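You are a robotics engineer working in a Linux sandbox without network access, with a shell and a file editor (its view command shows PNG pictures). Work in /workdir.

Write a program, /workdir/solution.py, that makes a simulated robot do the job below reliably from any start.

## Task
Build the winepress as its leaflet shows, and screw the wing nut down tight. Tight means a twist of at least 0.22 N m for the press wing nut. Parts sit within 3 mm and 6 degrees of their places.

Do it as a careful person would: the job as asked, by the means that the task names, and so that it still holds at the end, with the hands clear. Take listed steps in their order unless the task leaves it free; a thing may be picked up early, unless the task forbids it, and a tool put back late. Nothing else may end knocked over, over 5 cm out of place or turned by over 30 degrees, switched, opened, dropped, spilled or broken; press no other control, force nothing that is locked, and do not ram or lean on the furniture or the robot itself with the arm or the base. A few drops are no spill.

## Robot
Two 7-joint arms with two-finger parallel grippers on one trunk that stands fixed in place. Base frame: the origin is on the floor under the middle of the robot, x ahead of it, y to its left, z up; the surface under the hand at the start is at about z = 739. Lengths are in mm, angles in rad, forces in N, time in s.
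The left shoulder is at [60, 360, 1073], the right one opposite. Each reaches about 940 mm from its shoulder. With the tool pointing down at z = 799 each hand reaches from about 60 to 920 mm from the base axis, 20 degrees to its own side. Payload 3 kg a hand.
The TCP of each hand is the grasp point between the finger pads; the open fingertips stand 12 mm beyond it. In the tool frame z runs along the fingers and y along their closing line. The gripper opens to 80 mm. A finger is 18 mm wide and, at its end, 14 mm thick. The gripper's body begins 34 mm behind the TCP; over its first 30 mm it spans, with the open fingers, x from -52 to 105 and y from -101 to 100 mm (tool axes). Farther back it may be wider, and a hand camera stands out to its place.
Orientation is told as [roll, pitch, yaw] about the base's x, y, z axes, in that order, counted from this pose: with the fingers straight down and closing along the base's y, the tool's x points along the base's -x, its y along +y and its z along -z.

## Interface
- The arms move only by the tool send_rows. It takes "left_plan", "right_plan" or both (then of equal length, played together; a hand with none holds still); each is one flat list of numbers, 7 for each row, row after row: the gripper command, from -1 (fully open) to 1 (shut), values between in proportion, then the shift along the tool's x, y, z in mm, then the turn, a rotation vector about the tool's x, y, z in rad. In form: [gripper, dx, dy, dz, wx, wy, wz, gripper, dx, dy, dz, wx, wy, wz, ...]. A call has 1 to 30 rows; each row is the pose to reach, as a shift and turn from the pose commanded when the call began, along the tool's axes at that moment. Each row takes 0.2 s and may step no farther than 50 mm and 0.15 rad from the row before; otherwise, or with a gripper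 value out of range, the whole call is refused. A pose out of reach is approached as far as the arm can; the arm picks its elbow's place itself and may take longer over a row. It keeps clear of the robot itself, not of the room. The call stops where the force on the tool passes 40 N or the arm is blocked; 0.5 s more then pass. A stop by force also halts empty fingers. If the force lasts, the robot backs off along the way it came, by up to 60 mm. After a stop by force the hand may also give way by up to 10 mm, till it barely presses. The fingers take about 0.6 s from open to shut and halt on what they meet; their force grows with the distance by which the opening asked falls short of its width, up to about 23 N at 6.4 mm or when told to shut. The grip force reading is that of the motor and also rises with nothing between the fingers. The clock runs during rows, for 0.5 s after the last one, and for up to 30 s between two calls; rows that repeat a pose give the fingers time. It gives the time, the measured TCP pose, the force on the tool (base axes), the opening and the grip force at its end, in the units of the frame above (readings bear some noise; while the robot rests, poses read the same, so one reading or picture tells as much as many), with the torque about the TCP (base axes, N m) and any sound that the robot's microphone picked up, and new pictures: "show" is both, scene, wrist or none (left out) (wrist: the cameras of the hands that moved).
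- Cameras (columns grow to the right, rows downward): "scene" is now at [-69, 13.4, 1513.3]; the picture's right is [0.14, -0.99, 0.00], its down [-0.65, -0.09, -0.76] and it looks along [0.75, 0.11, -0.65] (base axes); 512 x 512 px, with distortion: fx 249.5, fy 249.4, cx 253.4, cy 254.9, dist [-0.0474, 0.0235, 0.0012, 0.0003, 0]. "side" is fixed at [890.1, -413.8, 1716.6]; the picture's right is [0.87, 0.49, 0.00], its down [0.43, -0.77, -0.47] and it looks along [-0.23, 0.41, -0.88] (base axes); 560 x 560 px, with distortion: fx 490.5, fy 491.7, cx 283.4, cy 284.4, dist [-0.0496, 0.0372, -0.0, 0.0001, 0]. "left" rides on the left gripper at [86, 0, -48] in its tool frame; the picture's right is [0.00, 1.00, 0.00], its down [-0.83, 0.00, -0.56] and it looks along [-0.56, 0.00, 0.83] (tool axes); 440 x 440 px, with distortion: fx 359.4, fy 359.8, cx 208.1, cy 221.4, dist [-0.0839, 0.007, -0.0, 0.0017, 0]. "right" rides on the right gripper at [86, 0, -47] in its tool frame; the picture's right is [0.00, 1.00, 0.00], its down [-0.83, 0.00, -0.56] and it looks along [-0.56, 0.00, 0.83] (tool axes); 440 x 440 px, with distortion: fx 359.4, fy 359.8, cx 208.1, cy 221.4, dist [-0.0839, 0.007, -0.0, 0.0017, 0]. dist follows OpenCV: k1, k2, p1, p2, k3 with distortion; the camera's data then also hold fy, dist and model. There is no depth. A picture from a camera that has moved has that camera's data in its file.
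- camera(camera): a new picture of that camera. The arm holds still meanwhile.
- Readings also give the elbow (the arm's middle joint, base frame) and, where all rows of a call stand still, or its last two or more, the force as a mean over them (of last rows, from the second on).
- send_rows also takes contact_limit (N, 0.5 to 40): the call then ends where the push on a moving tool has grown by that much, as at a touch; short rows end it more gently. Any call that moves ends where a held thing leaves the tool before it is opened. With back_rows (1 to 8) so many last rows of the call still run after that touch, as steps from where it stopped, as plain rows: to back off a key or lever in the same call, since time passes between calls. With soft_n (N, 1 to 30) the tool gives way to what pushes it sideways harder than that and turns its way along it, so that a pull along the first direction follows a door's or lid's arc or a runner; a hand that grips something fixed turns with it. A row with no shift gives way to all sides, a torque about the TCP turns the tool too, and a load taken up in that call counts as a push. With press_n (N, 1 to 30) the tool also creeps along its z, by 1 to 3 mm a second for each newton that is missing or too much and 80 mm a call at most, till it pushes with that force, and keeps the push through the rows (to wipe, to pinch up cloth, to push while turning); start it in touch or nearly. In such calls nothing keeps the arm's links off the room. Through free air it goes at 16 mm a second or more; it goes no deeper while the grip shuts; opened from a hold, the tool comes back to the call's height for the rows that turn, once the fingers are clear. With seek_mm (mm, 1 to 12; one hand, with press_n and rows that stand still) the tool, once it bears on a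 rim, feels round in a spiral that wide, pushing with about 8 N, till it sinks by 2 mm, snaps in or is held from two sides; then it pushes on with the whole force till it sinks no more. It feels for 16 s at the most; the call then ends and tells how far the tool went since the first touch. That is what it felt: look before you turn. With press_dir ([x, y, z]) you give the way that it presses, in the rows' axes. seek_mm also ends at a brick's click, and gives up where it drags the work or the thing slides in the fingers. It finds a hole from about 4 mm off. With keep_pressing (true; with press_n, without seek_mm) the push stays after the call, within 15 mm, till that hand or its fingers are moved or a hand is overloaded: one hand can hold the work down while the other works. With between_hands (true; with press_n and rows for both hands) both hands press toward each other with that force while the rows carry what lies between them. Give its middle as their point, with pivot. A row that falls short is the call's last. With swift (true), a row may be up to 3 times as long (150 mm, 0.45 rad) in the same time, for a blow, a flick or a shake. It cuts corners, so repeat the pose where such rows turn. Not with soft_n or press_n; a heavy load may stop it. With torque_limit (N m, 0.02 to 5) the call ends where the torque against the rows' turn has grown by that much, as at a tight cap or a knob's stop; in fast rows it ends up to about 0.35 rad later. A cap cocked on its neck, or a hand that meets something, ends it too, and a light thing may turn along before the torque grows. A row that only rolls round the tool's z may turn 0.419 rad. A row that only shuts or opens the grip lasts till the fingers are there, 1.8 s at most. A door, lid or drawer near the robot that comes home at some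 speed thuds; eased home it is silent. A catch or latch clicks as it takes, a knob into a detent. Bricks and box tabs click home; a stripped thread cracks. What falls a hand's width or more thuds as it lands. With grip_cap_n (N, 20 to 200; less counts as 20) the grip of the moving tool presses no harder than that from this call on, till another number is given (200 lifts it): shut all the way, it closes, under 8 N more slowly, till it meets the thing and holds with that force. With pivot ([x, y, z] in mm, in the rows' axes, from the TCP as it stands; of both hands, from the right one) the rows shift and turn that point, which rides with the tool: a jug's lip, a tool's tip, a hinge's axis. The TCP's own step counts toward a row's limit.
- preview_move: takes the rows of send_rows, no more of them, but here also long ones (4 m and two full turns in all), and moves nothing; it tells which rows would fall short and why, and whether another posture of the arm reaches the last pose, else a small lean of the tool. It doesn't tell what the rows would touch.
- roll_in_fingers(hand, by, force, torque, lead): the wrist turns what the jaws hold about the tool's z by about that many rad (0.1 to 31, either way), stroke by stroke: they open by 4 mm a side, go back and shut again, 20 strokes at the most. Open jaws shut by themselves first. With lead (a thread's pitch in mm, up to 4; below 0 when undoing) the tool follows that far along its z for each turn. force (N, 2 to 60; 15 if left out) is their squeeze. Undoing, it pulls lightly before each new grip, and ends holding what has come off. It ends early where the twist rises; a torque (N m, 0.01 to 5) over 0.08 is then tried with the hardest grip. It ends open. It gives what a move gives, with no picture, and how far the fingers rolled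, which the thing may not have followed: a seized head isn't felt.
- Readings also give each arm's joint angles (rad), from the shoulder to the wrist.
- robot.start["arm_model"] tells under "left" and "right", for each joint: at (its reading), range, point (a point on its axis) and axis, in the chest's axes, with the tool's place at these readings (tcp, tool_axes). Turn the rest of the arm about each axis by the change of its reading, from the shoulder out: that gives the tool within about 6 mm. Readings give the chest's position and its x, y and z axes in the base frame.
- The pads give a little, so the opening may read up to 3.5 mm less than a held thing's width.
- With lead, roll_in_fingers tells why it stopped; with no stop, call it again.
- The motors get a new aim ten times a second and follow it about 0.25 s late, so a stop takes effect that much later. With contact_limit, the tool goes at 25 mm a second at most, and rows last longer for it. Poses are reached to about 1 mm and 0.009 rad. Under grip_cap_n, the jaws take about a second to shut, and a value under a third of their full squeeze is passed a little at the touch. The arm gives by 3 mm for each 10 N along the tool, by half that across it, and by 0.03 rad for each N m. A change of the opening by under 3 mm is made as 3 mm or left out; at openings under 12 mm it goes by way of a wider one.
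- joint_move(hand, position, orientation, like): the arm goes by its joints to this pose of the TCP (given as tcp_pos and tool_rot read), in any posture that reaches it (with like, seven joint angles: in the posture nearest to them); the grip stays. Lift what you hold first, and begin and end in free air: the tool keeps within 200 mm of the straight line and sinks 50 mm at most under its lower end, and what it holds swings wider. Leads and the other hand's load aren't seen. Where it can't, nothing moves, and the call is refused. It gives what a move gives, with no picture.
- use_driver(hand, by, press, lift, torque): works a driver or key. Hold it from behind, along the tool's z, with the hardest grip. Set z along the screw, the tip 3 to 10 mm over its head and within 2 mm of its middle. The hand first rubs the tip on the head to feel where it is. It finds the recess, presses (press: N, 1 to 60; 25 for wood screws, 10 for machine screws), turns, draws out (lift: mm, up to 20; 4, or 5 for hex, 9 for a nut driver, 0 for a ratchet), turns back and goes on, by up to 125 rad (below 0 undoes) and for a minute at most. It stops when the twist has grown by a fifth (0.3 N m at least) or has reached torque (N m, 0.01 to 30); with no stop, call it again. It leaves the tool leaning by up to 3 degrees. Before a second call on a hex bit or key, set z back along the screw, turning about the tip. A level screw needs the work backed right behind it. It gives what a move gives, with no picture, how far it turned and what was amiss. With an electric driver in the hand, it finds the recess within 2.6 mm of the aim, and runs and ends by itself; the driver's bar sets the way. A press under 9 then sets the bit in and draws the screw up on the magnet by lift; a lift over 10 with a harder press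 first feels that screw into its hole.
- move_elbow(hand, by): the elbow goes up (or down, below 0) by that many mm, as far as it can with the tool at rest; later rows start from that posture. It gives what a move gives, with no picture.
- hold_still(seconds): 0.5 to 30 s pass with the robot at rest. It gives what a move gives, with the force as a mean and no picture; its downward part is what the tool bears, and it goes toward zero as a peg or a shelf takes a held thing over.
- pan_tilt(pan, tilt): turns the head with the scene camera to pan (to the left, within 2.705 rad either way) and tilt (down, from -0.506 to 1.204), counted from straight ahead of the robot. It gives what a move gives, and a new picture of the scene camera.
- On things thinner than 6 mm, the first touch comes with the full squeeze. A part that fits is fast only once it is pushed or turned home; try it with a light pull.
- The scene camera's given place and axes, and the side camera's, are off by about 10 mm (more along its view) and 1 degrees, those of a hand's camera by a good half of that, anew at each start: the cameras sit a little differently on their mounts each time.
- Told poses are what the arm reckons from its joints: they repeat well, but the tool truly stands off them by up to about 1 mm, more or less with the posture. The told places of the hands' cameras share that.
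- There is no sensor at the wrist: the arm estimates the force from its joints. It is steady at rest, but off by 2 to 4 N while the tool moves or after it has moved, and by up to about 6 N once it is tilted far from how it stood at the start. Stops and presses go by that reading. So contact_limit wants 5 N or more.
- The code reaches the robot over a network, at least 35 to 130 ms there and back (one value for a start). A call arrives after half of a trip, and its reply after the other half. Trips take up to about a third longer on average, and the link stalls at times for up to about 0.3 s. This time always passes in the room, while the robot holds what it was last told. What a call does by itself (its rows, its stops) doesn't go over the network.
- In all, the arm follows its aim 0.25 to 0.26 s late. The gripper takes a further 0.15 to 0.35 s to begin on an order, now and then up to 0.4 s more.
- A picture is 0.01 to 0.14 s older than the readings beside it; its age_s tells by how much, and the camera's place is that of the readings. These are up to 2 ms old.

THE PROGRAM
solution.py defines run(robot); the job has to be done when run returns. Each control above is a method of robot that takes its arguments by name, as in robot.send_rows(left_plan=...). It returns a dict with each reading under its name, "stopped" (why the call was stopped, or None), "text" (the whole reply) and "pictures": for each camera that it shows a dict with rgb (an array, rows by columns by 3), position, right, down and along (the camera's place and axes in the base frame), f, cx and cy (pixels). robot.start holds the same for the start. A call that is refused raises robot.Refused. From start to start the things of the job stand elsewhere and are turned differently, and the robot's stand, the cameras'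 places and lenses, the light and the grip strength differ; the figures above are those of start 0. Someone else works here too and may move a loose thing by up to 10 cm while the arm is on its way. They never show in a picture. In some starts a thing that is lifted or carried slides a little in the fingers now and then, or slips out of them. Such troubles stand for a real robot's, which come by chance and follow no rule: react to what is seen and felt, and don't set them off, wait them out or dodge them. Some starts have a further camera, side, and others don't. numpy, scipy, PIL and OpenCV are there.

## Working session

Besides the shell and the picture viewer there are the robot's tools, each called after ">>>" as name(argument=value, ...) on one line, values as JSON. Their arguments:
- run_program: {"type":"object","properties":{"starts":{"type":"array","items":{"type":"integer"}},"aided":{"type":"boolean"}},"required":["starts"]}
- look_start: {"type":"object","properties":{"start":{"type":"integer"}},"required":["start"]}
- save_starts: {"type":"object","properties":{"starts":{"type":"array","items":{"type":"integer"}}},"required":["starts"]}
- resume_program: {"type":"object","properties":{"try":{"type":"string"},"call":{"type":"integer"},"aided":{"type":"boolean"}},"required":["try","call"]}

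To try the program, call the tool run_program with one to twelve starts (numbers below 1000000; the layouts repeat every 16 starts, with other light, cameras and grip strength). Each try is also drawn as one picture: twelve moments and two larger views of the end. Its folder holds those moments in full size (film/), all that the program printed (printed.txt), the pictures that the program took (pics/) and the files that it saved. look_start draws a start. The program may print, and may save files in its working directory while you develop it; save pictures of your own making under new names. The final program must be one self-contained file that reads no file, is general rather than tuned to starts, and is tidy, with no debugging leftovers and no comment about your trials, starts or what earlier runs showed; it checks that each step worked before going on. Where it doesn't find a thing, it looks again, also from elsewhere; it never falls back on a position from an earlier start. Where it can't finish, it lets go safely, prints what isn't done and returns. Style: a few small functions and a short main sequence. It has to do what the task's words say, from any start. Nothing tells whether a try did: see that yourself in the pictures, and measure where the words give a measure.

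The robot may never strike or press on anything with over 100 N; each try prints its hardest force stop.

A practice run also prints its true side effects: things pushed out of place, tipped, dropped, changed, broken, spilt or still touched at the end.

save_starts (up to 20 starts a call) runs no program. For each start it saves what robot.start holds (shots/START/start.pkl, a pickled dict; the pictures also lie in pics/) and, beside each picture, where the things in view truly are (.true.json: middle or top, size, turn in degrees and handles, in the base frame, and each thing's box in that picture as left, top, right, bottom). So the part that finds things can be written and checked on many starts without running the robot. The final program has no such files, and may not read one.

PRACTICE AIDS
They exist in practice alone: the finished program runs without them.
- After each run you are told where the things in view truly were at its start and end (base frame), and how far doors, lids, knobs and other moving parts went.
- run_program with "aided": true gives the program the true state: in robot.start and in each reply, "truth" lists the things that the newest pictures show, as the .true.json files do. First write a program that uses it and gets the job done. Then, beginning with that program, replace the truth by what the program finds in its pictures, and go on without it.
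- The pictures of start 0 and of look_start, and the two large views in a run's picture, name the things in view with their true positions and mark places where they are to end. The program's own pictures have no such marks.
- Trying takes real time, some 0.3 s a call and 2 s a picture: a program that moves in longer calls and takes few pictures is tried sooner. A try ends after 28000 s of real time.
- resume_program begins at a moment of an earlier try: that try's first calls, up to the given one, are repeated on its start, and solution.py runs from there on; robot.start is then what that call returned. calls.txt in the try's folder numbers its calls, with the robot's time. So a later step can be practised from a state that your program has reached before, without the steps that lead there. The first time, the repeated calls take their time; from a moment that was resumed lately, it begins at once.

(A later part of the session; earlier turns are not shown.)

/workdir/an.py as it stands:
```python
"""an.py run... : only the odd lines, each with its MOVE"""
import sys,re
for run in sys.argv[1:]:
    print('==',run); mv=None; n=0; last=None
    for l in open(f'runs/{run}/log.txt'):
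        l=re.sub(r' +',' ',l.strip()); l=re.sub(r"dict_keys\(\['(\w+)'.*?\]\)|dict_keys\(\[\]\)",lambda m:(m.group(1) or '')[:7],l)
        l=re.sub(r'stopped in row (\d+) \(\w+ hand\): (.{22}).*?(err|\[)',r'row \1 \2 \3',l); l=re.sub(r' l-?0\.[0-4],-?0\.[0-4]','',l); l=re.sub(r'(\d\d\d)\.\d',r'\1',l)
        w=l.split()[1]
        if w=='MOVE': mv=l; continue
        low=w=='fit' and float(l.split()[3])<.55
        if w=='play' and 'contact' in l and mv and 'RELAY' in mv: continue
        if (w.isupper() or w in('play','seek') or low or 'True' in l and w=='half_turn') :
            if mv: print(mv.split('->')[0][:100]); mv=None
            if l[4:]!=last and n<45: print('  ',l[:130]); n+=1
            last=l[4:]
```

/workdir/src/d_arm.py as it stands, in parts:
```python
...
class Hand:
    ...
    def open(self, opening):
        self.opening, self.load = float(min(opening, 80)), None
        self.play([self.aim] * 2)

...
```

>>> run_program(starts=[60,61,62,63,64,65,66,67,68,69], aided=true)

```text
start 60: the program ran to its end; ended at 1733 s after 1171 calls; force stops 0; side effects: none; picture: runs/033_start60/film.png
truly, at the start (base frame, mm): press stave middle [655.0, 278.0, 798.0], turned 5.0 degrees; press stave middle [705.0, 282.0, 798.0], turned 5.0 degrees; press stave middle [755.0, 287.0, 798.0], turned 5.0 degrees; press stave middle [805.0, 292.0, 798.0], turned 5.0 degrees; press stave middle [855.0, 297.0, 798.0], turned 5.0 degrees; press stave middle [590.0, -106.0, 798.0], turned 0.0 degrees; press stave middle [640.0, -106.0, 798.0], turned 0.0 degrees; press stave middle [690.0, -107.0, 798.0], turned 0.0 degrees; press stave middle [740.0, -107.0, 798.0], turned 0.0 degrees; press stave middle [790.0, -107.0, 798.0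], turned 0.0 degrees; press hoop middle [649.0, 484.0, 747.0], turned 8.0 degrees; half moon board middle [594.0, -257.0, 756.0], turned -76.0 degrees; half moon board middle [690.0, -227.0, 756.0], turned -79.0 degrees; notched press block middle [793.0, -167.0, 754.0], turned -1.0 degrees; notched press block middle [784.0, -233.0, 754.0], turned 3.0 degrees; notched press block middle [811.0, -289.0, 754.0], turned -2.0 degrees
truly, at the end (base frame, mm): press stave middle [776.0, 60.0, 844.0], turned -36.0 degrees; press stave middle [790.0, 100.0, 844.0], turned 0.0 degrees; press stave middle [777.0, 140.0, 844.0], turned 36.0 degrees; press stave middle [742.0, 165.0, 844.0], turned 72.0 degrees; press stave middle [699.0, 165.0, 844.0], turned -72.0 degrees; press stave middle [741.0, 35.0, 844.0], turned -72.0 degrees; press stave middle [665.0, 59.0, 844.0], turned 37.0 degrees; press stave middle [651.0, 100.0, 844.0], turned 0.0 degrees; press stave middle [664.0, 141.0, 844.0], turned -36.0 degrees; press stave middle [699.0, 35.0, 844.0], turned 72.0 degrees; press hoop middle [720.0, 102.0, 869.0], turned 90.0 degrees; half moon board middle [690.0, 100.0, 812.0], turned 90.0 degrees; half moon board middle [750.0, 100.0, 812.0], turned -90.0 degrees; notched press block middle [746.0, 100.0, 864.0], turned -91.0 degrees; notched press block middle [720.0, 125.0, 839.0], turned 0.0 degrees; notched press block middle [719.0, 73.0, 839.0], turned 0.0 degrees
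The winepress is built and its wing nut is tight.

start 61: the program ran to its end; ended at 2024 s after 1297 calls; force stops 0; side effects: none; picture: runs/033_start61/film.png
truly, at the start (base frame, mm): press stave middle [590.0, 261.0, 798.0], turned -2.0 degrees; press stave middle [640.0, 259.0, 798.0], turned -2.0 degrees; press stave middle [690.0, 256.0, 798.0], turned -2.0 degrees; press stave middle [739.0, 254.0, 798.0], turned -2.0 degrees; press stave middle [789.0, 252.0, 798.0], turned -2.0 degrees; press stave middle [635.0, -92.0, 798.0], turned 9.0 degrees; press stave middle [684.0, -85.0, 798.0], turned 9.0 degrees; press stave middle [733.0, -78.0, 798.0], turned 9.0 degrees; press stave middle [783.0, -70.0, 798.0], turned 9.0 degrees; press stave middle [832.0, -63.0, 798.0], turned 9.0 degrees; press hoop middle [642.0, 432.0, 747.0], turned -4.0 degrees; half moon board middle [590.0, -228.0, 756.0], turned -73.0 degrees; half moon board middle [698.0, -236.0, 756.0], turned -84.0 degrees; notched press block middle [828.0, -174.0, 754.0], turned 10.0 degrees; notched press block middle [801.0, -225.0, 754.0], turned 4.0 degrees; notched press block middle [804.0, -283.0, 754.0], turned 7.0 degrees
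truly, at the end (base frame, mm): press stave middle [776.0, 60.0, 844.0], turned -36.0 degrees; press stave middle [664.0, 59.0, 844.0], turned 36.0 degrees; press stave middle [741.0, 165.0, 844.0], turned -108.0 degrees; press stave middle [776.0, 141.0, 844.0], turned 36.0 degrees; press stave middle [664.0, 140.0, 844.0], turned -36.0 degrees; press stave middle [789.0, 100.0, 844.0], turned 0.0 degrees; press stave middle [651.0, 99.0, 844.0], turned 0.0 degrees; press stave middle [699.0, 165.0, 844.0], turned -72.0 degrees; press stave middle [699.0, 35.0, 844.0], turned 72.0 degrees; press stave middle [741.0, 34.0, 844.0], turned 108.0 degrees; press hoop middle [720.0, 101.0, 869.0], turned -91.0 degrees; half moon board middle [691.0, 100.0, 812.0], turned 90.0 degrees; half moon board middle [751.0, 100.0, 812.0], turned -90.0 degrees; notched press block middle [747.0, 99.0, 864.0], turned 89.0 degrees; notched press block middle [695.0, 100.0, 864.0], turned 89.0 degrees; notched press block middle [721.0, 74.0, 839.0], turned -1.0 degrees
The winepress is built and its wing nut is tight.

start 62: the program ran to its end; ended at 554 s after 347 calls; force stops 0; side effects: none; picture: runs/033_start62/film.png
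truly, at the start (base frame, mm): press stave middle [589.0, 254.0, 798.0], turned 12.0 degrees; press stave middle [638.0, 264.0, 798.0], turned 12.0 degrees; press stave middle [687.0, 274.0, 798.0], turned 12.0 degrees; press stave middle [736.0, 284.0, 798.0], turned 12.0 degrees; press stave middle [785.0, 294.0, 798.0], turned 12.0 degrees; press stave middle [572.0, -105.0, 798.0], turned 11.0 degrees; press stave middle [621.0, -95.0, 798.0], turned 11.0 degrees; press stave middle [670.0, -85.0, 798.0], turned 11.0 degrees; press stave middle [719.0, -76.0, 798.0], turned 11.0 degrees; press stave middle [768.0, -66.0, 798.0], turned 11.0 degrees; press hoop middle [690.0, 456.0, 747.0], turned -9.0 degrees; half moon board middle [595.0, -215.0, 756.0], turned -90.0 degrees; half moon board middle [685.0, -222.0, 756.0], turned -91.0 degrees; notched press block middle [782.0, -177.0, 754.0], turned -12.0 degrees; notched press block middle [790.0, -222.0, 754.0], turned 0.0 degrees; notched press block middle [778.0, -288.0, 754.0], turned 1.0 degrees
truly, at the end (base frame, mm): press stave middle [589.0, 254.0, 798.0], turned 12.0 degrees; press stave middle [638.0, 264.0, 798.0], turned 12.0 degrees; press stave middle [687.0, 274.0, 798.0], turned 12.0 degrees; press stave middle [736.0, 284.0, 798.0], turned 12.0 degrees; press stave middle [785.0, 294.0, 798.0], turned 12.0 degrees; press stave middle [572.0, -105.0, 798.0], turned 11.0 degrees; press stave middle [621.0, -95.0, 798.0], turned 11.0 degrees; press stave middle [670.0, -85.0, 798.0], turned 11.0 degrees; press stave middle [719.0, -76.0, 798.0], turned 11.0 degrees; press stave middle [768.0, -66.0, 798.0], turned 11.0 degrees; press hoop middle [690.0, 456.0, 747.0], turned -9.0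 degrees; half moon board middle [690.0, 101.0, 812.0], turned 90.0 degrees; half moon board middle [750.0, 100.0, 812.0], turned -90.0 degrees; notched press block middle [782.0, -177.0, 754.0], turned -12.0 degrees; notched press block middle [720.0, 74.0, 839.0], turned 0.0 degrees; notched press block middle [778.0, -288.0, 754.0], turned 1.0 degrees
The winepress is not finished: there is no place to set the block down.

start 63: the program ran to its end; ended at 1773 s after 1189 calls; force stops 0; side effects: none; picture: runs/033_start63/film.png
truly, at the start (base frame, mm): press stave middle [581.0, 306.0, 798.0], turned -9.0 degrees; press stave middle [631.0, 299.0, 798.0], turned -9.0 degrees; press stave middle [680.0, 291.0, 798.0], turned -9.0 degrees; press stave middle [729.0, 283.0, 798.0], turned -9.0 degrees; press stave middle [779.0, 275.0, 798.0], turned -9.0 degrees; press stave middle [563.0, -93.0, 798.0], turned -1.0 degrees; press stave middle [613.0, -94.0, 798.0], turned -1.0 degrees; press stave middle [663.0, -95.0, 798.0], turned -1.0 degrees; press stave middle [713.0, -95.0, 798.0], turned -1.0 degrees; press stave middle [763.0, -96.0, 798.0], turned -1.0 degrees; press hoop middle [637.0, 462.0, 747.0], turned 4.0 degrees; half moon board middle [599.0, -208.0, 756.0], turned -106.0 degrees; half moon board middle [685.0, -215.0, 756.0], turned -90.0 degrees; notched press block middle [786.0, -174.0, 754.0], turned -18.0 degrees; notched press block middle [813.0, -230.0, 754.0], turned 10.0 degrees; notched press block middle [817.0, -283.0, 754.0], turned 0.0 degrees
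truly, at the end (base frame, mm): press stave middle [742.0, 34.0, 844.0], turned -72.0 degrees; press stave middle [664.0, 59.0, 844.0], turned 37.0 degrees; press stave middle [651.0, 100.0, 844.0], turned 0.0 degrees; press stave middle [664.0, 140.0, 844.0], turned -36.0 degrees; press stave middle [699.0, 165.0, 844.0], turned -72.0 degrees; press stave middle [776.0, 59.0, 844.0], turned -36.0 degrees; press stave middle [789.0, 100.0, 844.0], turned 0.0 degrees; press stave middle [776.0, 140.0, 844.0], turned 36.0 degrees; press stave middle [741.0, 166.0, 844.0], turned 71.0 degrees; press stave middle [698.0, 34.0, 844.0], turned 72.0 degrees; press hoop middle [721.0, 101.0, 869.0], turned 91.0 degrees; half moon board middle [690.0, 100.0, 812.0], turned 90.0 degrees; half moon board middle [749.0, 100.0, 812.0], turned -90.0 degrees; notched press block middle [746.0, 99.0, 864.0], turned -91.0 degrees; notched press block middle [720.0, 73.0, 839.0], turned -1.0 degrees; notched press block middle [695.0, 101.0, 864.0], turned 90.0 degrees
The winepress is built and its wing nut is tight.

start 64: the program ran to its end; ended at 1670 s after 1144 calls; force stops 0; side effects: none; picture: runs/033_start64/film.png
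truly, at the start (base frame, mm): press stave middle [698.0, 258.0, 798.0], turned 0.0 degrees; press stave middle [748.0, 258.0, 798.0], turned 0.0 degrees; press stave middle [798.0, 257.0, 798.0], turned 0.0 degrees; press stave middle [848.0, 257.0, 798.0], turned 0.0 degrees; press stave middle [898.0, 256.0, 798.0], turned 0.0 degrees; press stave middle [615.0, -104.0, 798.0], turned 4.0 degrees; press stave middle [665.0, -100.0, 798.0], turned 4.0 degrees; press stave middle [715.0, -97.0, 798.0], turned 4.0 degrees; press stave middle [765.0, -94.0, 798.0], turned 4.0 degrees; press stave middle [815.0, -91.0, 798.0], turned 4.0 degrees; press hoop middle [721.0, 433.0, 747.0], turned -22.0 degrees; half moon board middle [560.0, -244.0, 756.0], turned -89.0 degrees; half moon board middle [661.0, -220.0, 756.0], turned -77.0 degrees; notched press block middle [771.0, -175.0, 754.0], turned 3.0 degrees; notched press block middle [806.0, -223.0, 754.0], turned 8.0 degrees; notched press block middle [807.0, -278.0, 754.0], turned -12.0 degrees
truly, at the end (base frame, mm): press stave middle [664.0, 59.0, 844.0], turned 36.0 degrees; press stave middle [651.0, 100.0, 844.0], turned 0.0 degrees; press stave middle [664.0, 140.0, 844.0], turned -36.0 degrees; press stave middle [741.0, 165.0, 844.0], turned 72.0 degrees; press stave middle [699.0, 165.0, 844.0], turned -72.0 degrees; press stave middle [775.0, 60.0, 844.0], turned -36.0 degrees; press stave middle [789.0, 100.0, 844.0], turned 0.0 degrees; press stave middle [776.0, 140.0, 844.0], turned 36.0 degrees; press stave middle [699.0, 35.0, 844.0], turned 72.0 degrees; press stave middle [741.0, 35.0, 844.0], turned -72.0 degrees; press hoop middle [718.0, 101.0, 869.0], turned -90.0 degrees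; half moon board middle [691.0, 100.0, 812.0], turned 90.0 degrees; half moon board middle [750.0, 100.0, 812.0], turned -90.0 degrees; notched press block middle [746.0, 99.0, 864.0], turned -91.0 degrees; notched press block middle [694.0, 100.0, 864.0], turned 90.0 degrees; notched press block middle [720.0, 74.0, 839.0], turned -1.0 degrees
The winepress is built and its wing nut is tight.

start 65: the program ran to its end; ended at 1803 s after 1184 calls; force stops 0; side effects: none; picture: runs/033_start65/film.png
truly, at the start (base frame, mm): press stave middle [611.0, 275.0, 798.0], turned -7.0 degrees; press stave middle [661.0, 269.0, 798.0], turned -7.0 degrees; press stave middle [710.0, 263.0, 798.0], turned -7.0 degrees; press stave middle [760.0, 257.0, 798.0], turned -7.0 degrees; press stave middle [810.0, 251.0, 798.0], turned -7.0 degrees; press stave middle [678.0, -82.0, 798.0], turned 7.0 degrees; press stave middle [728.0, -76.0, 798.0], turned 7.0 degrees; press stave middle [778.0, -70.0, 798.0], turned 7.0 degrees; press stave middle [827.0, -63.0, 798.0], turned 7.0 degrees; press stave middle [877.0, -57.0, 798.0], turned 7.0 degrees; press hoop middle [694.0, 479.0, 747.0], turned 1.0 degrees; half moon board middle [603.0, -160.0, 756.0], turned -86.0 degrees; half moon board middle [689.0, -208.0, 756.0], turned -104.0 degrees; notched press block middle [806.0, -159.0, 754.0], turned 9.0 degrees; notched press block middle [799.0, -220.0, 754.0], turned -7.0 degrees; notched press block middle [793.0, -271.0, 754.0], turned 8.0 degrees
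truly, at the end (base frame, mm): press stave middle [776.0, 60.0, 844.0], turned -36.0 degrees; press stave middle [789.0, 100.0, 844.0], turned 0.0 degrees; press stave middle [651.0, 100.0, 844.0], turned 0.0 degrees; press stave middle [664.0, 141.0, 844.0], turned -36.0 degrees; press stave middle [699.0, 166.0, 844.0], turned -72.0 degrees; press stave middle [775.0, 141.0, 844.0], turned 36.0 degrees; press stave middle [741.0, 166.0, 844.0], turned 72.0 degrees; press stave middle [698.0, 35.0, 844.0], turned 72.0 degrees; press stave middle [741.0, 35.0, 844.0], turned 108.0 degrees; press stave middle [664.0, 59.0, 844.0], turned 36.0 degrees; press hoop middle [721.0, 100.0, 869.0], turned 90.0 degrees; half moon board middle [691.0, 100.0, 812.0], turned 90.0 degrees; half moon board middle [750.0, 99.0, 812.0], turned -90.0 degrees; notched press block middle [746.0, 100.0, 864.0], turned -90.0 degrees; notched press block middle [720.0, 73.0, 839.0], turned -1.0 degrees; notched press block middle [720.0, 126.0, 839.0], turned -1.0 degrees
The winepress is built and its wing nut is tight.

start 66: the program ran to its end; ended at 287 s after 163 calls; force stops 0; side effects: none; picture: runs/033_start66/film.png
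truly, at the start (base frame, mm): press stave middle [576.0, 301.0, 798.0], turned 3.0 degrees; press stave middle [626.0, 304.0, 798.0], turned 3.0 degrees; press stave middle [676.0, 306.0, 798.0], turned 3.0 degrees; press stave middle [726.0, 309.0, 798.0], turned 3.0 degrees; press stave middle [776.0, 311.0, 798.0], turned 3.0 degrees; press stave middle [665.0, -55.0, 798.0], turned -3.0 degrees; press stave middle [715.0, -58.0, 798.0], turned -3.0 degrees; press stave middle [765.0, -60.0, 798.0], turned -3.0 degrees; press stave middle [815.0, -63.0, 798.0], turned -3.0 degrees; press stave middle [864.0, -65.0, 798.0], turned -3.0 degrees; press hoop middle [641.0, 454.0, 747.0], turned -5.0 degrees; half moon board middle [573.0, -188.0, 756.0], turned -108.0 degrees; half moon board middle [701.0, -248.0, 756.0], turned -87.0 degrees; notched press block middle [830.0, -167.0, 754.0], turned -22.0 degrees; notched press block middle [791.0, -231.0, 754.0], turned -5.0 degrees; notched press block middle [799.0, -286.0, 754.0], turned -4.0 degrees
truly, at the end (base frame, mm): press stave middle [576.0, 301.0, 798.0], turned 3.0 degrees; press stave middle [626.0, 304.0, 798.0], turned 3.0 degrees; press stave middle [676.0, 306.0, 798.0], turned 3.0 degrees; press stave middle [726.0, 309.0, 798.0], turned 3.0 degrees; press stave middle [776.0, 311.0, 798.0], turned 3.0 degrees; press stave middle [665.0, -55.0, 798.0], turned -3.0 degrees; press stave middle [715.0, -58.0, 798.0], turned -3.0 degrees; press stave middle [765.0, -60.0, 798.0], turned -3.0 degrees; press stave middle [815.0, -63.0, 798.0], turned -3.0 degrees; press stave middle [864.0, -65.0, 798.0], turned -3.0 degrees; press hoop middle [641.0, 454.0, 747.0], turned -5.0 degrees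; half moon board middle [684.0, -125.0, 760.0], turned -8.0 degrees; half moon board middle [750.0, 100.0, 812.0], turned -90.0 degrees; notched press block middle [830.0, -167.0, 754.0], turned -22.0 degrees; notched press block middle [791.0, -231.0, 754.0], turned -5.0 degrees; notched press block middle [799.0, -286.0, 754.0], turned -4.0 degrees
The winepress is not finished: no way was found to take the board to its place.

start 67: the program ran to its end; ended at 1853 s after 1188 calls; force stops 0; side effects: none; picture: runs/033_start67/film.png
truly, at the start (base frame, mm): press stave middle [655.0, 284.0, 798.0], turned 1.0 degrees; press stave middle [705.0, 285.0, 798.0], turned 1.0 degrees; press stave middle [755.0, 286.0, 798.0], turned 1.0 degrees; press stave middle [805.0, 287.0, 798.0], turned 1.0 degrees; press stave middle [855.0, 288.0, 798.0], turned 1.0 degrees; press stave middle [608.0, -103.0, 798.0], turned 1.0 degrees; press stave middle [658.0, -102.0, 798.0], turned 1.0 degrees; press stave middle [708.0, -101.0, 798.0], turned 1.0 degrees; press stave middle [758.0, -101.0, 798.0], turned 1.0 degrees; press stave middle [808.0, -100.0, 798.0], turned 1.0 degrees; press hoop middle [660.0, 479.0, 747.0], turned -6.0 degrees; half moon board middle [571.0, -254.0, 756.0], turned -77.0 degrees; half moon board middle [674.0, -238.0, 756.0], turned -92.0 degrees; notched press block middle [825.0, -166.0, 754.0], turned 7.0 degrees; notched press block middle [804.0, -225.0, 754.0], turned -7.0 degrees; notched press block middle [783.0, -274.0, 754.0], turned -12.0 degrees
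truly, at the end (base frame, mm): press stave middle [776.0, 59.0, 844.0], turned -36.0 degrees; press stave middle [789.0, 100.0, 844.0], turned 0.0 degrees; press stave middle [664.0, 141.0, 844.0], turned -36.0 degrees; press stave middle [741.0, 165.0, 844.0], turned 72.0 degrees; press stave middle [699.0, 166.0, 844.0], turned -72.0 degrees; press stave middle [664.0, 60.0, 844.0], turned 36.0 degrees; press stave middle [651.0, 100.0, 844.0], turned 0.0 degrees; press stave middle [776.0, 140.0, 844.0], turned 36.0 degrees; press stave middle [698.0, 34.0, 844.0], turned 72.0 degrees; press stave middle [741.0, 35.0, 844.0], turned -72.0 degrees; press hoop middle [720.0, 101.0, 869.0], turned -90.0 degrees; half moon board middle [690.0, 100.0, 812.0], turned 90.0 degrees; half moon board middle [750.0, 100.0, 812.0], turned -90.0 degrees; notched press block middle [746.0, 100.0, 864.0], turned 90.0 degrees; notched press block middle [694.0, 100.0, 864.0], turned -90.0 degrees; notched press block middle [721.0, 126.0, 839.0], turned 0.0 degrees
The winepress is built and its wing nut is tight.

start 68: the program ran to its end; ended at 702 s after 435 calls; force stops 0; side effects: none; picture: runs/033_start68/film.png
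truly, at the start (base frame, mm): press stave middle [563.0, 287.0, 798.0], turned 1.0 degrees; press stave middle [613.0, 288.0, 798.0], turned 1.0 degrees; press stave middle [663.0, 289.0, 798.0], turned 1.0 degrees; press stave middle [713.0, 290.0, 798.0], turned 1.0 degrees; press stave middle [762.0, 291.0, 798.0], turned 1.0 degrees; press stave middle [580.0, -77.0, 798.0], turned -6.0 degrees; press stave middle [630.0, -81.0, 798.0], turned -6.0 degrees; press stave middle [680.0, -86.0, 798.0], turned -6.0 degrees; press stave middle [729.0, -91.0, 798.0], turned -6.0 degrees; press stave middle [779.0, -96.0, 798.0], turned -6.0 degrees; press hoop middle [699.0, 491.0, 747.0], turned -10.0 degrees; half moon board middle [602.0, -229.0, 756.0], turned -77.0 degrees; half moon board middle [691.0, -243.0, 756.0], turned -85.0 degrees; notched press block middle [821.0, -165.0, 754.0], turned -10.0 degrees; notched press block middle [828.0, -220.0, 754.0], turned 1.0 degrees; notched press block middle [827.0, -282.0, 754.0], turned 5.0 degrees
truly, at the end (base frame, mm): press stave middle [563.0, 287.0, 798.0], turned 1.0 degrees; press stave middle [613.0, 288.0, 798.0], turned 1.0 degrees; press stave middle [663.0, 289.0, 798.0], turned 1.0 degrees; press stave middle [713.0, 290.0, 798.0], turned 1.0 degrees; press stave middle [762.0, 291.0, 798.0], turned 1.0 degrees; press stave middle [580.0, -77.0, 798.0], turned -6.0 degrees; press stave middle [630.0, -81.0, 798.0], turned -6.0 degrees; press stave middle [680.0, -86.0, 798.0], turned -6.0 degrees; press stave middle [729.0, -91.0, 798.0], turned -6.0 degrees; press stave middle [779.0, -96.0, 798.0], turned -6.0 degrees; press hoop middle [699.0, 491.0, 747.0], turned -10.0 degrees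; half moon board middle [690.0, 100.0, 812.0], turned 90.0 degrees; half moon board middle [750.0, 100.0, 812.0], turned -90.0 degrees; notched press block middle [615.0, -152.0, 757.0], turned -145.0 degrees; notched press block middle [720.0, 74.0, 839.0], turned 0.0 degrees; notched press block middle [721.0, 126.0, 839.0], turned 0.0 degrees
The winepress is not finished: no way was found to take the block to its place.

start 69: the program ran to its end; ended at 2083 s after 1302 calls; force stops 0; side effects: none; picture: runs/033_start69/film.png
truly, at the start (base frame, mm): press stave middle [626.0, 307.0, 798.0], turned -9.0 degrees; press stave middle [675.0, 299.0, 798.0], turned -9.0 degrees; press stave middle [725.0, 291.0, 798.0], turned -9.0 degrees; press stave middle [774.0, 283.0, 798.0], turned -9.0 degrees; press stave middle [824.0, 275.0, 798.0], turned -9.0 degrees; press stave middle [662.0, -57.0, 798.0], turned -5.0 degrees; press stave middle [712.0, -61.0, 798.0], turned -5.0 degrees; press stave middle [762.0, -65.0, 798.0], turned -5.0 degrees; press stave middle [811.0, -69.0, 798.0], turned -5.0 degrees; press stave middle [861.0, -73.0, 798.0], turned -5.0 degrees; press hoop middle [719.0, 440.0, 747.0], turned 0.0 degrees; half moon board middle [575.0, -142.0, 756.0], turned -81.0 degrees; half moon board middle [673.0, -205.0, 756.0], turned -90.0 degrees; notched press block middle [798.0, -155.0, 754.0], turned -5.0 degrees; notched press block middle [783.0, -198.0, 754.0], turned -3.0 degrees; notched press block middle [844.0, -245.0, 754.0], turned 10.0 degrees
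truly, at the end (base frame, mm): press stave middle [775.0, 59.0, 844.0], turned -36.0 degrees; press stave middle [664.0, 59.0, 844.0], turned 36.0 degrees; press stave middle [788.0, 100.0, 844.0], turned 0.0 degrees; press stave middle [776.0, 140.0, 844.0], turned 35.0 degrees; press stave middle [699.0, 165.0, 844.0], turned -72.0 degrees; press stave middle [651.0, 100.0, 844.0], turned 0.0 degrees; press stave middle [664.0, 141.0, 844.0], turned -36.0 degrees; press stave middle [741.0, 165.0, 844.0], turned 72.0 degrees; press stave middle [698.0, 34.0, 844.0], turned -108.0 degrees; press stave middle [741.0, 34.0, 844.0], turned 108.0 degrees; press hoop middle [720.0, 100.0, 869.0], turned 90.0 degrees; half moon board middle [690.0, 100.0, 812.0], turned 90.0 degrees; half moon board middle [750.0, 99.0, 812.0], turned -90.0 degrees; notched press block middle [746.0, 99.0, 864.0], turned 89.0 degrees; notched press block middle [694.0, 99.0, 864.0], turned -91.0 degrees; notched press block middle [720.0, 73.0, 839.0], turned -1.0 degrees
The winepress is built and its wing nut is tight.
```

```bash
cd /workdir; python an.py runs/033_start6{0,1,3,4,5,7,9} 2>&1 | cut -c1-190 | head -90
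```

```text
== runs/033_start60
Traceback (most recent call last):
  File "/workdir/an.py", line 5, in <module>
    for l in open(f'runs/{run}/log.txt'):
             ~~~~^^^^^^^^^^^^^^^^^^^^^^^
FileNotFoundError: [Errno 2] No such file or directory: 'runs/runs/033_start60/log.txt'
```

```bash
cd /workdir && grep -v "fit PRESS" runs/033_start62/log.txt | tail -n +14 | cut -c1-200
```

```text
 127 HUNT board 4 0.87 [623.6 -241.6 737.7 y-84 l0.0,0.2] 19
 127 RELOCATED (653.0 -238.4 754.6) [] [([654.0, -239.0, 756.0], -84.0, 0)]
 127 MOVE board right w20.1 tilt 0.30  [623.6 -241.6 737.7 y-84 l0.0,0.2] -> [719.0 99.7 795.3 y90 l-0.0,0.1]
 133    fit BOARD 0.94 (-0.3 0.0 0.6) (-0.1 -0.0 -0.1)
 145    gap 19.2 force 38.1
 154    held 0.83 (0.2 -0.7 -1.0) (-0.1 0.9 -0.3)
 157    held 0.82 (-0.1 0.2 -0.1) (-0.1 -0.0 0.0)
 163    set_in 0.3
 168    fit BOARD 0.91 (0.3 1.2 -0.4) (0.3 -0.4 0.4)
 168    stands [-0.2 1.2 55.6 y90 l0.3,-0.4] ([690.0, 101.0, 812.0], 90.0, 0)
 168 MOVE block right w20.2 tilt 0.55  [788.2 -222.0 739.0 y-180 l-0.0,0.0] -> [719.6 73.6 824.3 y-180 l-0.0,0.1]
 175    fit BLOCK 0.95 (0.8 -0.2 -0.4) (0.0 -0.0 -0.1)
 187    gap 20.0 force 38.2
 189 SOUND heard: thud
 189 SLIPPED stopped in row 5 (right hand): the held thing left the tool; the commanded pose is now the measured one [762.8 -221.3 896.6 y179 l1.4,148.5] 0.0
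 214 HUNT block 4 0.93 [793.3 -228.0 738.2 y-176 l0.2,0.1] 15
 214 RELOCATED (793.3 -228.0 753.2) [([790.0, -222.0, 754.0], 0.0, 0)] [([795.0, -228.0, 754.0], 4.0, 0)]
 214 MOVE block right w20.2 tilt 0.30  [793.3 -228.0 738.2 y-176 l0.2,0.1] -> [719.6 73.6 824.3 y-180 l-0.0,0.1]
 220    fit BLOCK 0.92 (0.2 -0.3 0.1) (0.0 -0.0 -0.0)
 232    gap 20.0 force 38.2
 241    held 0.85 (0.2 -0.4 -0.7) (-0.1 -0.1 0.3)
 244    held 0.86 (0.2 0.0 0.2) (-0.0 -0.1 0.0)
 247    held 0.86 (-0.4 0.3 -0.4) (0.0 0.1 -0.0)
 253    set_in -0.6
 258    fit BLOCK 0.97 (0.5 0.4 -0.3) (-0.1 -0.7 0.2)
 258    stands [0.5 -25.7 84.7 y-180 l-0.1,-0.7] ([720.0, 74.0, 839.0], 0.0, 0)
 258 MOVE block right w20.2 tilt 0.30  [705.5 -330.6 739.0 y179 l-0.0,0.0] -> [719.5 125.8 824.3 y-180 l-0.0,0.1]
 264    fit BLOCK 0.90 (0.7 0.2 -0.5) (-0.0 -0.0 0.1)
 276    gap 20.0 force 37.6
 278 SLIPPED stopped in row 6 (right hand): the held thing left the tool; the commanded pose is now the measured one [679.6 -330.9 908.0 y-179 l1.1,162.8] 0.0
 303 HUNT block 4 0.92 [659.5 -422.0 748.2 y47 l-61.7,-65.6] 15
 303 RELOCATED (648.6 -411.7 748.2) [] []
 303 MOVE block right w30 tilt 0.00 RELAY [659.5 -422.0 748.2 y47 l-61.7,-65.6] -> [620.0 0.0 1000.0 y-0 l-42.5,-1.4]
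 309    fit BLOCK 0.95 (0.6 0.4 0.3) (0.0 0.0 -0.1)
 321    gap 29.2 force 38.3
 329    fit BLOCK 0.83 (0.8 -1.2 -0.2) (0.4 -1.3 1.2)
 339 HANDED right -> left 20.0
 339 ASIDE
 339 EMPTY_HANDS None
 339 ASIDE
 341    play left dict_keys(['contact_limit']) stopped in row 24 (left hand): the force on the tool changed by as much as  err (0.4 -1.4 57.7) F (1.1 -2.3 2.0) z 811.7
```

```bash
cd /workdir && grep -v "fit PRESS" runs/033_start66/log.txt | tail -n 12 | cut -c1-200; echo; grep -v "fit PRESS" runs/033_start68/log.txt | tail -n 22 | cut -c1-200
```

```text
  83    set_in -0.7
  88    fit BOARD 0.95 (0.1 0.1 -0.8) (0.2 0.4 0.0)
  88    stands [0.6 0.1 55.2 y-90 l0.2,0.4] ([750.0, 100.0, 812.0], -90.0, 0)
  88 MOVE board left w20.1 tilt 0.30  [546.9 -179.9 739.0 y-108 l0.0,-0.0] -> [719.2 99.8 795.0 y90 l-0.1,-0.0]
  97    fit BOARD 0.86 (-1.4 0.4 -0.5) (-0.1 0.1 0.3)
 109    gap 19.4 force 21.6
 111 SLIPPED stopped in row 5 (left hand): the held thing left the tool; the commanded pose is now the measured one [577.5 -162.2 897.4 y73 l155.5,-48.8] 0.0
 138 HUNT board 4 0.90 [690.3 -95.2 744.3 y-9 l121.5,-17.4] 14
 138 RELOCATED (686.2 -125.2 759.9) [([684.0, -125.0, 760.0], -8.0, 123)] [([684.0, -125.0, 760.0], -8.0, 123)]
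 160 HUNT board 4 0.91 [690.1 -95.7 744.2 y-8 l121.3,-17.2] 17
 160 RELOCATED (685.8 -125.6 760.0) [([684.0, -125.0, 760.0], -8.0, 123)] [([684.0, -125.0, 760.0], -8.0, 123)]
 160 EMPTY_HANDS None

 209    gap 20.0 force 22.8
 219    held 0.84 (-1.1 1.5 -0.3) (0.0 0.1 -0.1)
 222    held 0.85 (0.3 0.1 -0.3) (-0.1 0.0 -0.1)
 228    set_in -0.5
 233    fit BLOCK 0.94 (0.3 0.0 -0.9) (0.3 -0.1 0.0)
 233    stands [-25.8 0.0 109.1 y90 l0.3,-0.1]
 233 MOVE block right w20.2 tilt 0.00 RELAY [822.2 -164.3 739.0 y-10 l0.0,0.0] -> [590.0 -240.0 739.0 y0 l0.0,0.0]
 240    fit BLOCK 0.97 (-0.4 0.1 -0.1) (0.0 -0.0 -0.2)
 252    gap 19.8 force 23.5
 261    held 0.81 (-0.4 -0.3 0.3) (-0.3 0.2 0.4)
 262    play right dict_keys(['contact_limit']) stopped in row 6 (right hand): the force on the tool changed by as much as  err (0.6 -0.7 3.4) F (0.2 0.3 4.7) z 758.6
 262    set_in -0.6
 267    fit BLOCK 0.11 (-1.8 -2.0 3.1) (0.3 -0.4 -0.1)
 274 UNWIND right (-1.20 -0.72 0.82 2.56 0.56 1.18 -0.75) (-0.35 -0.48 0.05 2.59 0.03 1.04 -0.31) None
 295 HUNT block 4 0.02 [824.1 -164.4 741.3 y-9 l0.0,-1.7] 18
 331 SOUND heard: thud
 386 HUNT block 16 0.01 [586.8 -242.1 738.5 y-1 l0.9,-0.8] 43
 410 HUNT block 4 0.96 [611.8 -144.6 769.6 y-146 l120.5,83.8] 23
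 410 RELOCATED (616.5 -151.3 757.1) [([615.0, -152.0, 757.0], -145.0, 147)] [([615.0, -152.0, 757.0], -145.0, 147)]
 432 HUNT block 4 0.96 [611.6 -144.7 769.8 y-146 l120.3,84.0] 17
 432 RELOCATED (616.3 -151.4 757.3) [([615.0, -152.0, 757.0], -145.0, 147)] [([615.0, -152.0, 757.0], -145.0, 147)]
 432 EMPTY_HANDS None
```

```bash
cd /workdir && cat v1.py; python an.py 033_start6{0,1,3,4,5,7,9} 2>&1 | cut -c1-170 | head -70; python - <<'E'
import pickle
st,calls,marks=pickle.load(open('runs/033_start68/rec.pkl','rb'))
for i,(n,kw,r) in enumerate(calls):
    k=i+1
    if 252<=k<=280 or 325<=k<=333:
        side='right' if 'right_plan' in kw else 'left' if 'left_plan' in kw else ''
        print(k,n,side,len(kw.get(side+'_plan',[]))//7,round(kw.get(side+'_plan',[0])[0],2),r['right_tcp_pos'],r['right_tool_rot'],r['right_finger_gap'],r['right_grip_force'],r['right_force'],[(t['centre'],t['tilt']) for t in r.get('truth',[]) if 'block' in t['name'] and not 680<t['centre'][0]<760] if n=='camera' else '')
E
```

```text
import sys
from devtools import *
run=sys.argv[1]; want=list(map(int,sys.argv[2:]))
st,calls,marks=pickle.load(open(f'runs/{run}/rec.pkl','rb'))
ims=[]
for c in want:
    n,kw,r=calls[c-1]; p=list(unpack(r)['pictures'].values())[0]
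    im=(255*(p['rgb'][::-1,::-1,::-1]/255.)**.7).astype(np.uint8).copy(); cv2.putText(im,str(c),(5,20),0,.6,(255,255,255),2); ims.append(im)
while len(ims)%3 and len(ims)>3: ims.append(ims[0]*0)
cv2.imwrite('o.png',np.vstack([np.hstack(ims[i:i+3]) for i in range(0,len(ims),3)]))
== 033_start60
238 MOVE block right w30 tilt 0.50 RELAY [791 -167 739 y-1] 
   257 SLIPPED row 19 the held thing left th [670 -238 783 y-91 l-151,2.2] 17.9
   281 HUNT block 4 0.89 [670 -237 738 y-1] 15
   281 RELOCATED (670 -237 753) [] [([671, -237, 754], -1.0, 0)]
347 MOVE stave left w10 tilt 0.00 [854 296 748 y-175] 
   367 SLIPPED row 4 the held thing left th [855 297 942 y51 l52.0,172] 0.0
   391 HUNT stave 4 0.75 [855 296 748 y-173] 15
   391 RELOCATED (855 295 797) [([855, 296, 798], 7.0, 0)] [([855, 297, 798], 5.0, 0)]
471 MOVE stave left w10 tilt 0.00 [804 291 748 y-175] 
   500 HELD 0.79 (-0.3 -0.2 6.3) (-0.3 0.0 0.0)
798 MOVE hoop left w29 tilt 0.20 [648 483 739 y9] 
   839 fit HOOP 0.53 (-1.8 1.1 -1.9) (-1.1 -1.8 -1.9)
   839 TRUE_UP
839 MOVE hoop left w12 tilt 0.00 [718 100 858 y88 l-1.1,-1.7] 
   845 fit HOOP 0.54 (2.0 -3.3 1.0) (0.1 0.1 2.2)
907 MOVE wing nut right w30 tilt 0.20 [621 -376 739 y160] 
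   946 play right contact row 5 the force on the tool  err (0.1 0.1 1.4) F (0.0 -1.0 -3.2) z 927
   1135 play left torque_ row 28 the torque grew by the err (-0.4 -0.2 0.7) F (-0.7 0.7 1.6) z 917
   1144 half_turn True 0.67
   1168 EMPTY_HANDS None
== 033_start61
85 MOVE board right w20.1 tilt 0.30 [560 -235 739 y-73] 
   105 HELD 0.78 (-0.3 -0.0 1.4) (-0.3 -3.6 -0.0)
119 MOVE block right w20.2 tilt 0.30 [799 -225 739 y4] 
   126 fit BLOCK 0.02 (1.1 -4.7 -0.1) (0.0 0.0 2.0)
   151 HUNT block 4 0.80 [728 -214 737 y-176] 16
   151 RELOCATED (728 -214 752) [] [([729, -215, 754], 4.0, 0)]
424 MOVE stave left w10 tilt 0.00 [790 252 749 y178] 
   454 HELD 0.90 (-1.6 0.2 4.0) (0.1 -1.1 -0.1)
468 MOVE stave left w10 tilt 0.30 [733 -77.6 749 y8] 
   472 UNWIND left (-1.02 -0.63 0.68 2.57 0.42 1.12 -0.64) (-0.34 -0.49 0.05 2.59 0.03 1.03 -0.31) None
618 MOVE stave left w10 tilt 0.00 [635 -92.3 749 y8] 
   638 SOUND heard: thud
   638 SLIPPED row 7 the held thing left th [635 -92.2 1004 y98 l25.8,-177] 0.0
   665 HUNT stave 4 0.62 [635 -92.0 749 y8 l1.5,-12.0] 15
   756 HUNT stave 16 0.47 [634 -91.3 762 y-170 l1.1,-11.8] 57
   780 HUNT stave 4 0.70 [635 -92.0 748 y-172 l1.8,-11.5] 14
   780 RELOCATED (625 -93.5 796) [([626, -94.0, 798], 9.0, 12)] [([626, -94.0, 798], 9.0, 12)]
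822 MOVE stave left w10 tilt 0.00 [640 258 749 y178] 
   855 play left contact row 4 the force on the tool  err (-0.3 0.4 6.6) F (0.8 1.1 -1.2) z 900
   855 NOT IN 6.6
1025 MOVE wing nut right w30 tilt 0.20 [652 -373 739 y171] 
   1029 UNWIND right (-2.48 0.77 2.29 2.56 -0.59 1.21 0.21) (-0.34 -0.49 0.05 2.59 0.03 1.04 -0.31) None
   1056 play right contact row 5 the force on the tool  err (0.3 -0.2 1.4) F (1.2 -0.6 -3.0) z 927
   1257 play left torque_ row 20 the torque grew by the err (-0.3 -0.2 0.7) F (0.3 2.2 0.6) z 915
   1270 half_turn True 0.74
   1294 EMPTY_HANDS None
== 033_start63
50 MOVE board right w20.1 tilt 0.30 [654 -214 739 y-90] 
   56 fit BOARD 0.01 (7.1 0.3 0.1) (-0.0 0.0 4.3)
   80 HUNT board 4 0.86 [705 -258 738 y-84] 17
   80 RELOCATED (734 -255 755) [] [([735, -256, 756], -84.0, 0)]
810 MOVE hoop left w29 tilt 0.20 [638 461 739 y-176] 
   843 TRUE_UP
926 MOVE wing nut right w30 tilt 0.20 [588 -324 739 y144] 
   1150 play left torque_ row 29 the torque grew by the err (0.3 0.2 0.3) F (0.5 2.1 1.9) z 917
   1162 half_turn True 0.68
   1186 EMPTY_HANDS None
== 033_start64
742 MOVE hoop left w29 tilt 0.20 [718 430 739 y158] 
   781 fit HOOP 0.50 (-1.1 1.4 -0.2) (-0.3 -0.6 -1.1)
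   781 TRUE_UP
867 MOVE wing nut right w30 tilt 0.20 [641 -334 739 y-177] 
   1099 play left torque_ row 13 the torque grew by the err (0.0 0.3 0.5) F (1.6 -1.1 -0.7) z 917
   1113 half_turn True 0.82
   1120 UNWIND left (-1.05 -0.65 0.70 2.57 0.44 1.13 -0.65) (-0.35 -0.49 0.06 2.59 0.03 1.04 -0.31) None
   1141 EMPTY_HANDS None
== 033_start65
229 MOVE block right w20.2 tilt 0.30 [780 -375 739 y161] 
252 send_rows right 2 1.0 [822.2, -164.7, 759.1] [0.002, 0.0, 2.96] 19.8 23.5 [-0.1, -0.3, 0.3] 
253 send_rows right 4 1.0 [822.0, -164.0, 778.6] [0.002, -0.002, 2.96] 19.8 22.5 [-1.4, 0.9, -0.5] 
254 send_rows right 4 1.0 [821.6, -165.0, 838.7] [0.002, -0.002, 2.96] 19.8 23.2 [-0.5, 0.4, 0.0] 
255 send_rows right 8 1.0 [589.8, -241.0, 835.4] [0.0, 0.0, 3.138] 19.9 22.6 [1.1, 1.7, 1.5] 
256 send_rows right 3 1.0 [589.8, -240.6, 798.9] [0.0, 0.004, 3.138] 19.8 23.2 [0.0, 0.8, 1.2] 
257 hold_still  0 0 [589.9, -240.7, 799.1] [0.0, 0.004, 3.136] 19.8 23.2 [0.0, 0.8, 1.1] Traceback (most recent call last):
  File "<stdin>", line 7, in <module>
KeyError: 'right_tcp_pos'
```

```bash
cd /workdir && python - <<'E'
import pickle
st,calls,marks=pickle.load(open('runs/033_start68/rec.pkl','rb'))
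for i,(n,kw,r) in enumerate(calls):
    k=i+1
    if 257<=k<=284 or 325<=k<=333:
        side='right' if 'right_plan' in kw else 'left' if 'left_plan' in kw else ''
        if n=='camera': print(k,'camera',kw,[(t['centre'],t['tilt']) for t in r.get('truth',[]) if 'block' in t['name'] and not 680<t['centre'][0]<760])
        else: print(k,n,side,len(kw.get(side+'_plan',[]))//7,round(kw.get(side+'_plan',[0])[0],2),r['right_tcp_pos'],r['right_tool_rot'],r['right_finger_gap'],r['right_grip_force'],r['right_force'])
print([i+1 for i,c in enumerate(calls) if c[0]=='camera' and 255<i<345])
E
python v1.py 033_start68 261 267 279 $(python -c "
import pickle
st,calls,marks=pickle.load(open('runs/033_start68/rec.pkl','rb'))
print(*[i+1 for i,c in enumerate(calls) if c[0]=='camera' and 280<i<345][:3])") 2>&1 | tail -2
```

```text
257 hold_still  0 0 [589.9, -240.7, 799.1] [0.0, 0.004, 3.136] 19.8 23.2 [0.0, 0.8, 1.1]
258 camera {'camera': 'right'} [([589.0, -240.0, 794.0], 0)]
259 send_rows right 4 1.0 [590.0, -241.0, 774.2] [0.0, 0.004, 3.136] 19.8 23.1 [0.9, 1.2, 2.2]
260 hold_still  0 0 [590.1, -241.1, 774.3] [0.0, 0.004, 3.136] 19.8 23.1 [0.8, 1.1, 2.2]
261 camera {'camera': 'right'} [([589.0, -241.0, 770.0], 1)]
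262 send_rows right 6 1.0 [591.2, -241.3, 758.6] [-0.009, 0.003, -3.138] 19.8 23.2 [0.2, 0.3, 4.7]
263 send_rows right 2 0.33 [591.2, -241.3, 758.6] [-0.009, 0.003, -3.138] 26.8 0.0 [0.0, 0.8, 1.1]
264 send_rows right 4 0.33 [590.4, -241.7, 778.4] [-0.009, 0.003, -3.138] 26.8 0.0 [-0.1, 0.3, -0.9]
265 send_rows right 3 0.33 [590.4, -241.8, 813.5] [-0.009, 0.003, -3.138] 26.8 0.0 [0.0, 1.2, 0.0]
266 hold_still  0 0 [590.4, -241.8, 813.4] [-0.009, 0.003, -3.138] 26.8 0.0 [0.0, 1.2, 0.0]
267 camera {'camera': 'right'} [([590.0, -238.0, 809.0], 0)]
268 send_rows right 2 0.33 [590.4, -241.8, 813.4] [-0.009, 0.003, -3.138] 26.8 0.0 [0.1, 1.1, 0.1]
269 send_rows right 4 0.33 [590.7, -242.0, 833.7] [-0.009, 0.003, -3.138] 26.8 0.1 [0.7, 2.0, 0.1]
270 send_rows right 3 0.33 [590.4, -242.6, 867.8] [-0.009, 0.003, -3.138] 26.8 0.1 [0.5, 1.5, 0.7]
271 send_rows right 2 0.33 [590.5, -242.6, 867.7] [-0.009, 0.003, -3.138] 26.8 0.2 [0.5, 1.4, 0.7]
272 send_rows right 24 0.33 [428.7, -470.8, 1059.2] [0.005, -0.003, -0.005] 26.8 0.1 [0.1, 1.3, 0.4]
273 send_rows right 2 0.33 [428.8, -470.6, 1059.1] [0.005, -0.003, -0.004] 26.8 0.0 [0.2, 1.4, 0.4]
274 joint_move  0 0 [430.1, -469.7, 1059.6] [0.001, 0.004, 0.0] 26.8 0.2 [-0.9, -0.7, 0.8]
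275 send_rows right 2 -1.0 [430.1, -469.8, 1059.6] [0.001, 0.002, 0.0] 80.0 0.0 [-0.9, -0.6, 0.8]
276 send_rows right 2 -1.0 [430.1, -469.8, 1059.6] [0.001, 0.002, 0.0] 80.0 0.1 [-0.8, -0.6, 0.8]
277 send_rows right 9 -1.0 [558.6, -192.8, 988.7] [0.005, 0.145, -0.977] 80.0 0.0 [0.5, 1.9, 0.4]
278 send_rows right 2 -1.0 [558.5, -193.2, 988.8] [0.005, 0.145, -0.977] 80.0 0.2 [0.4, 1.8, 0.3]
279 hold_still  0 0 [558.5, -193.2, 988.8] [0.005, 0.145, -0.977] 80.0 0.1 [0.5, 1.8, 0.3]
280 camera {'camera': 'right'} [([534.0, -210.0, 984.0], 8)]
281 send_rows right 2 -1.0 [558.5, -193.2, 988.8] [0.005, 0.145, -0.977] 80.0 0.1 [0.4, 1.8, 0.3]
282 send_rows right 10 -1.0 [534.8, -252.6, 989.3] [0.002, 0.147, 0.223] 80.0 0.0 [0.9, 1.1, 0.2]
283 send_rows right 2 -1.0 [534.8, -252.8, 989.1] [0.002, 0.147, 0.222] 80.0 0.1 [0.9, 0.9, 0.1]
284 hold_still  0 0 [534.8, -252.7, 989.1] [0.002, 0.147, 0.222] 80.0 0.1 [0.9, 1.0, 0.1]
325 send_rows right 9 -1.0 [559.3, -175.4, 1058.2] [-0.002, 0.143, 0.949] 80.0 0.1 [-0.6, 1.2, -0.4]
326 send_rows right 2 -1.0 [559.3, -175.3, 1058.2] [-0.003, 0.143, 0.948] 80.0 0.0 [-0.6, 1.2, -0.4]
327 hold_still  0 0 [559.3, -175.3, 1058.2] [-0.003, 0.143, 0.948] 80.0 0.1 [-0.5, 1.2, -0.4]
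328 camera {'camera': 'right'} [([584.0, -193.0, 1054.0], 8)]
329 send_rows right 2 -1.0 [559.3, -175.3, 1058.2] [-0.003, 0.143, 0.948] 80.0 0.0 [-0.5, 1.2, -0.4]
330 send_rows right 2 -1.0 [559.3, -175.3, 1058.2] [-0.003, 0.143, 0.948] 80.0 0.1 [-0.5, 1.2, -0.4]
331 send_rows right 10 -1.0 [736.9, -73.3, 1058.4] [-0.002, 0.145, -0.171] 80.0 0.1 [0.6, 1.3, 0.1]
332 send_rows right 2 -1.0 [736.9, -73.5, 1058.5] [0.0, 0.143, -0.169] 80.0 0.2 [-0.3, 1.2, 0.0]
333 hold_still  0 0 [736.9, -73.5, 1058.5] [0.0, 0.143, -0.169] 80.0 0.1 [-0.4, 1.1, 0.0]
[258, 261, 267, 280, 285, 290, 295, 301, 306, 312, 317, 323, 328, 334, 339]
                         ~~~~~~~~~~~~~~~~~~~~~~~~~~~~~~~~~~~~^^^
IndexError: list index out of range
```

```bash
cd /workdir && python v1.py 033_start68 261 267 280 328 334 339
```

```text
(no output)
```

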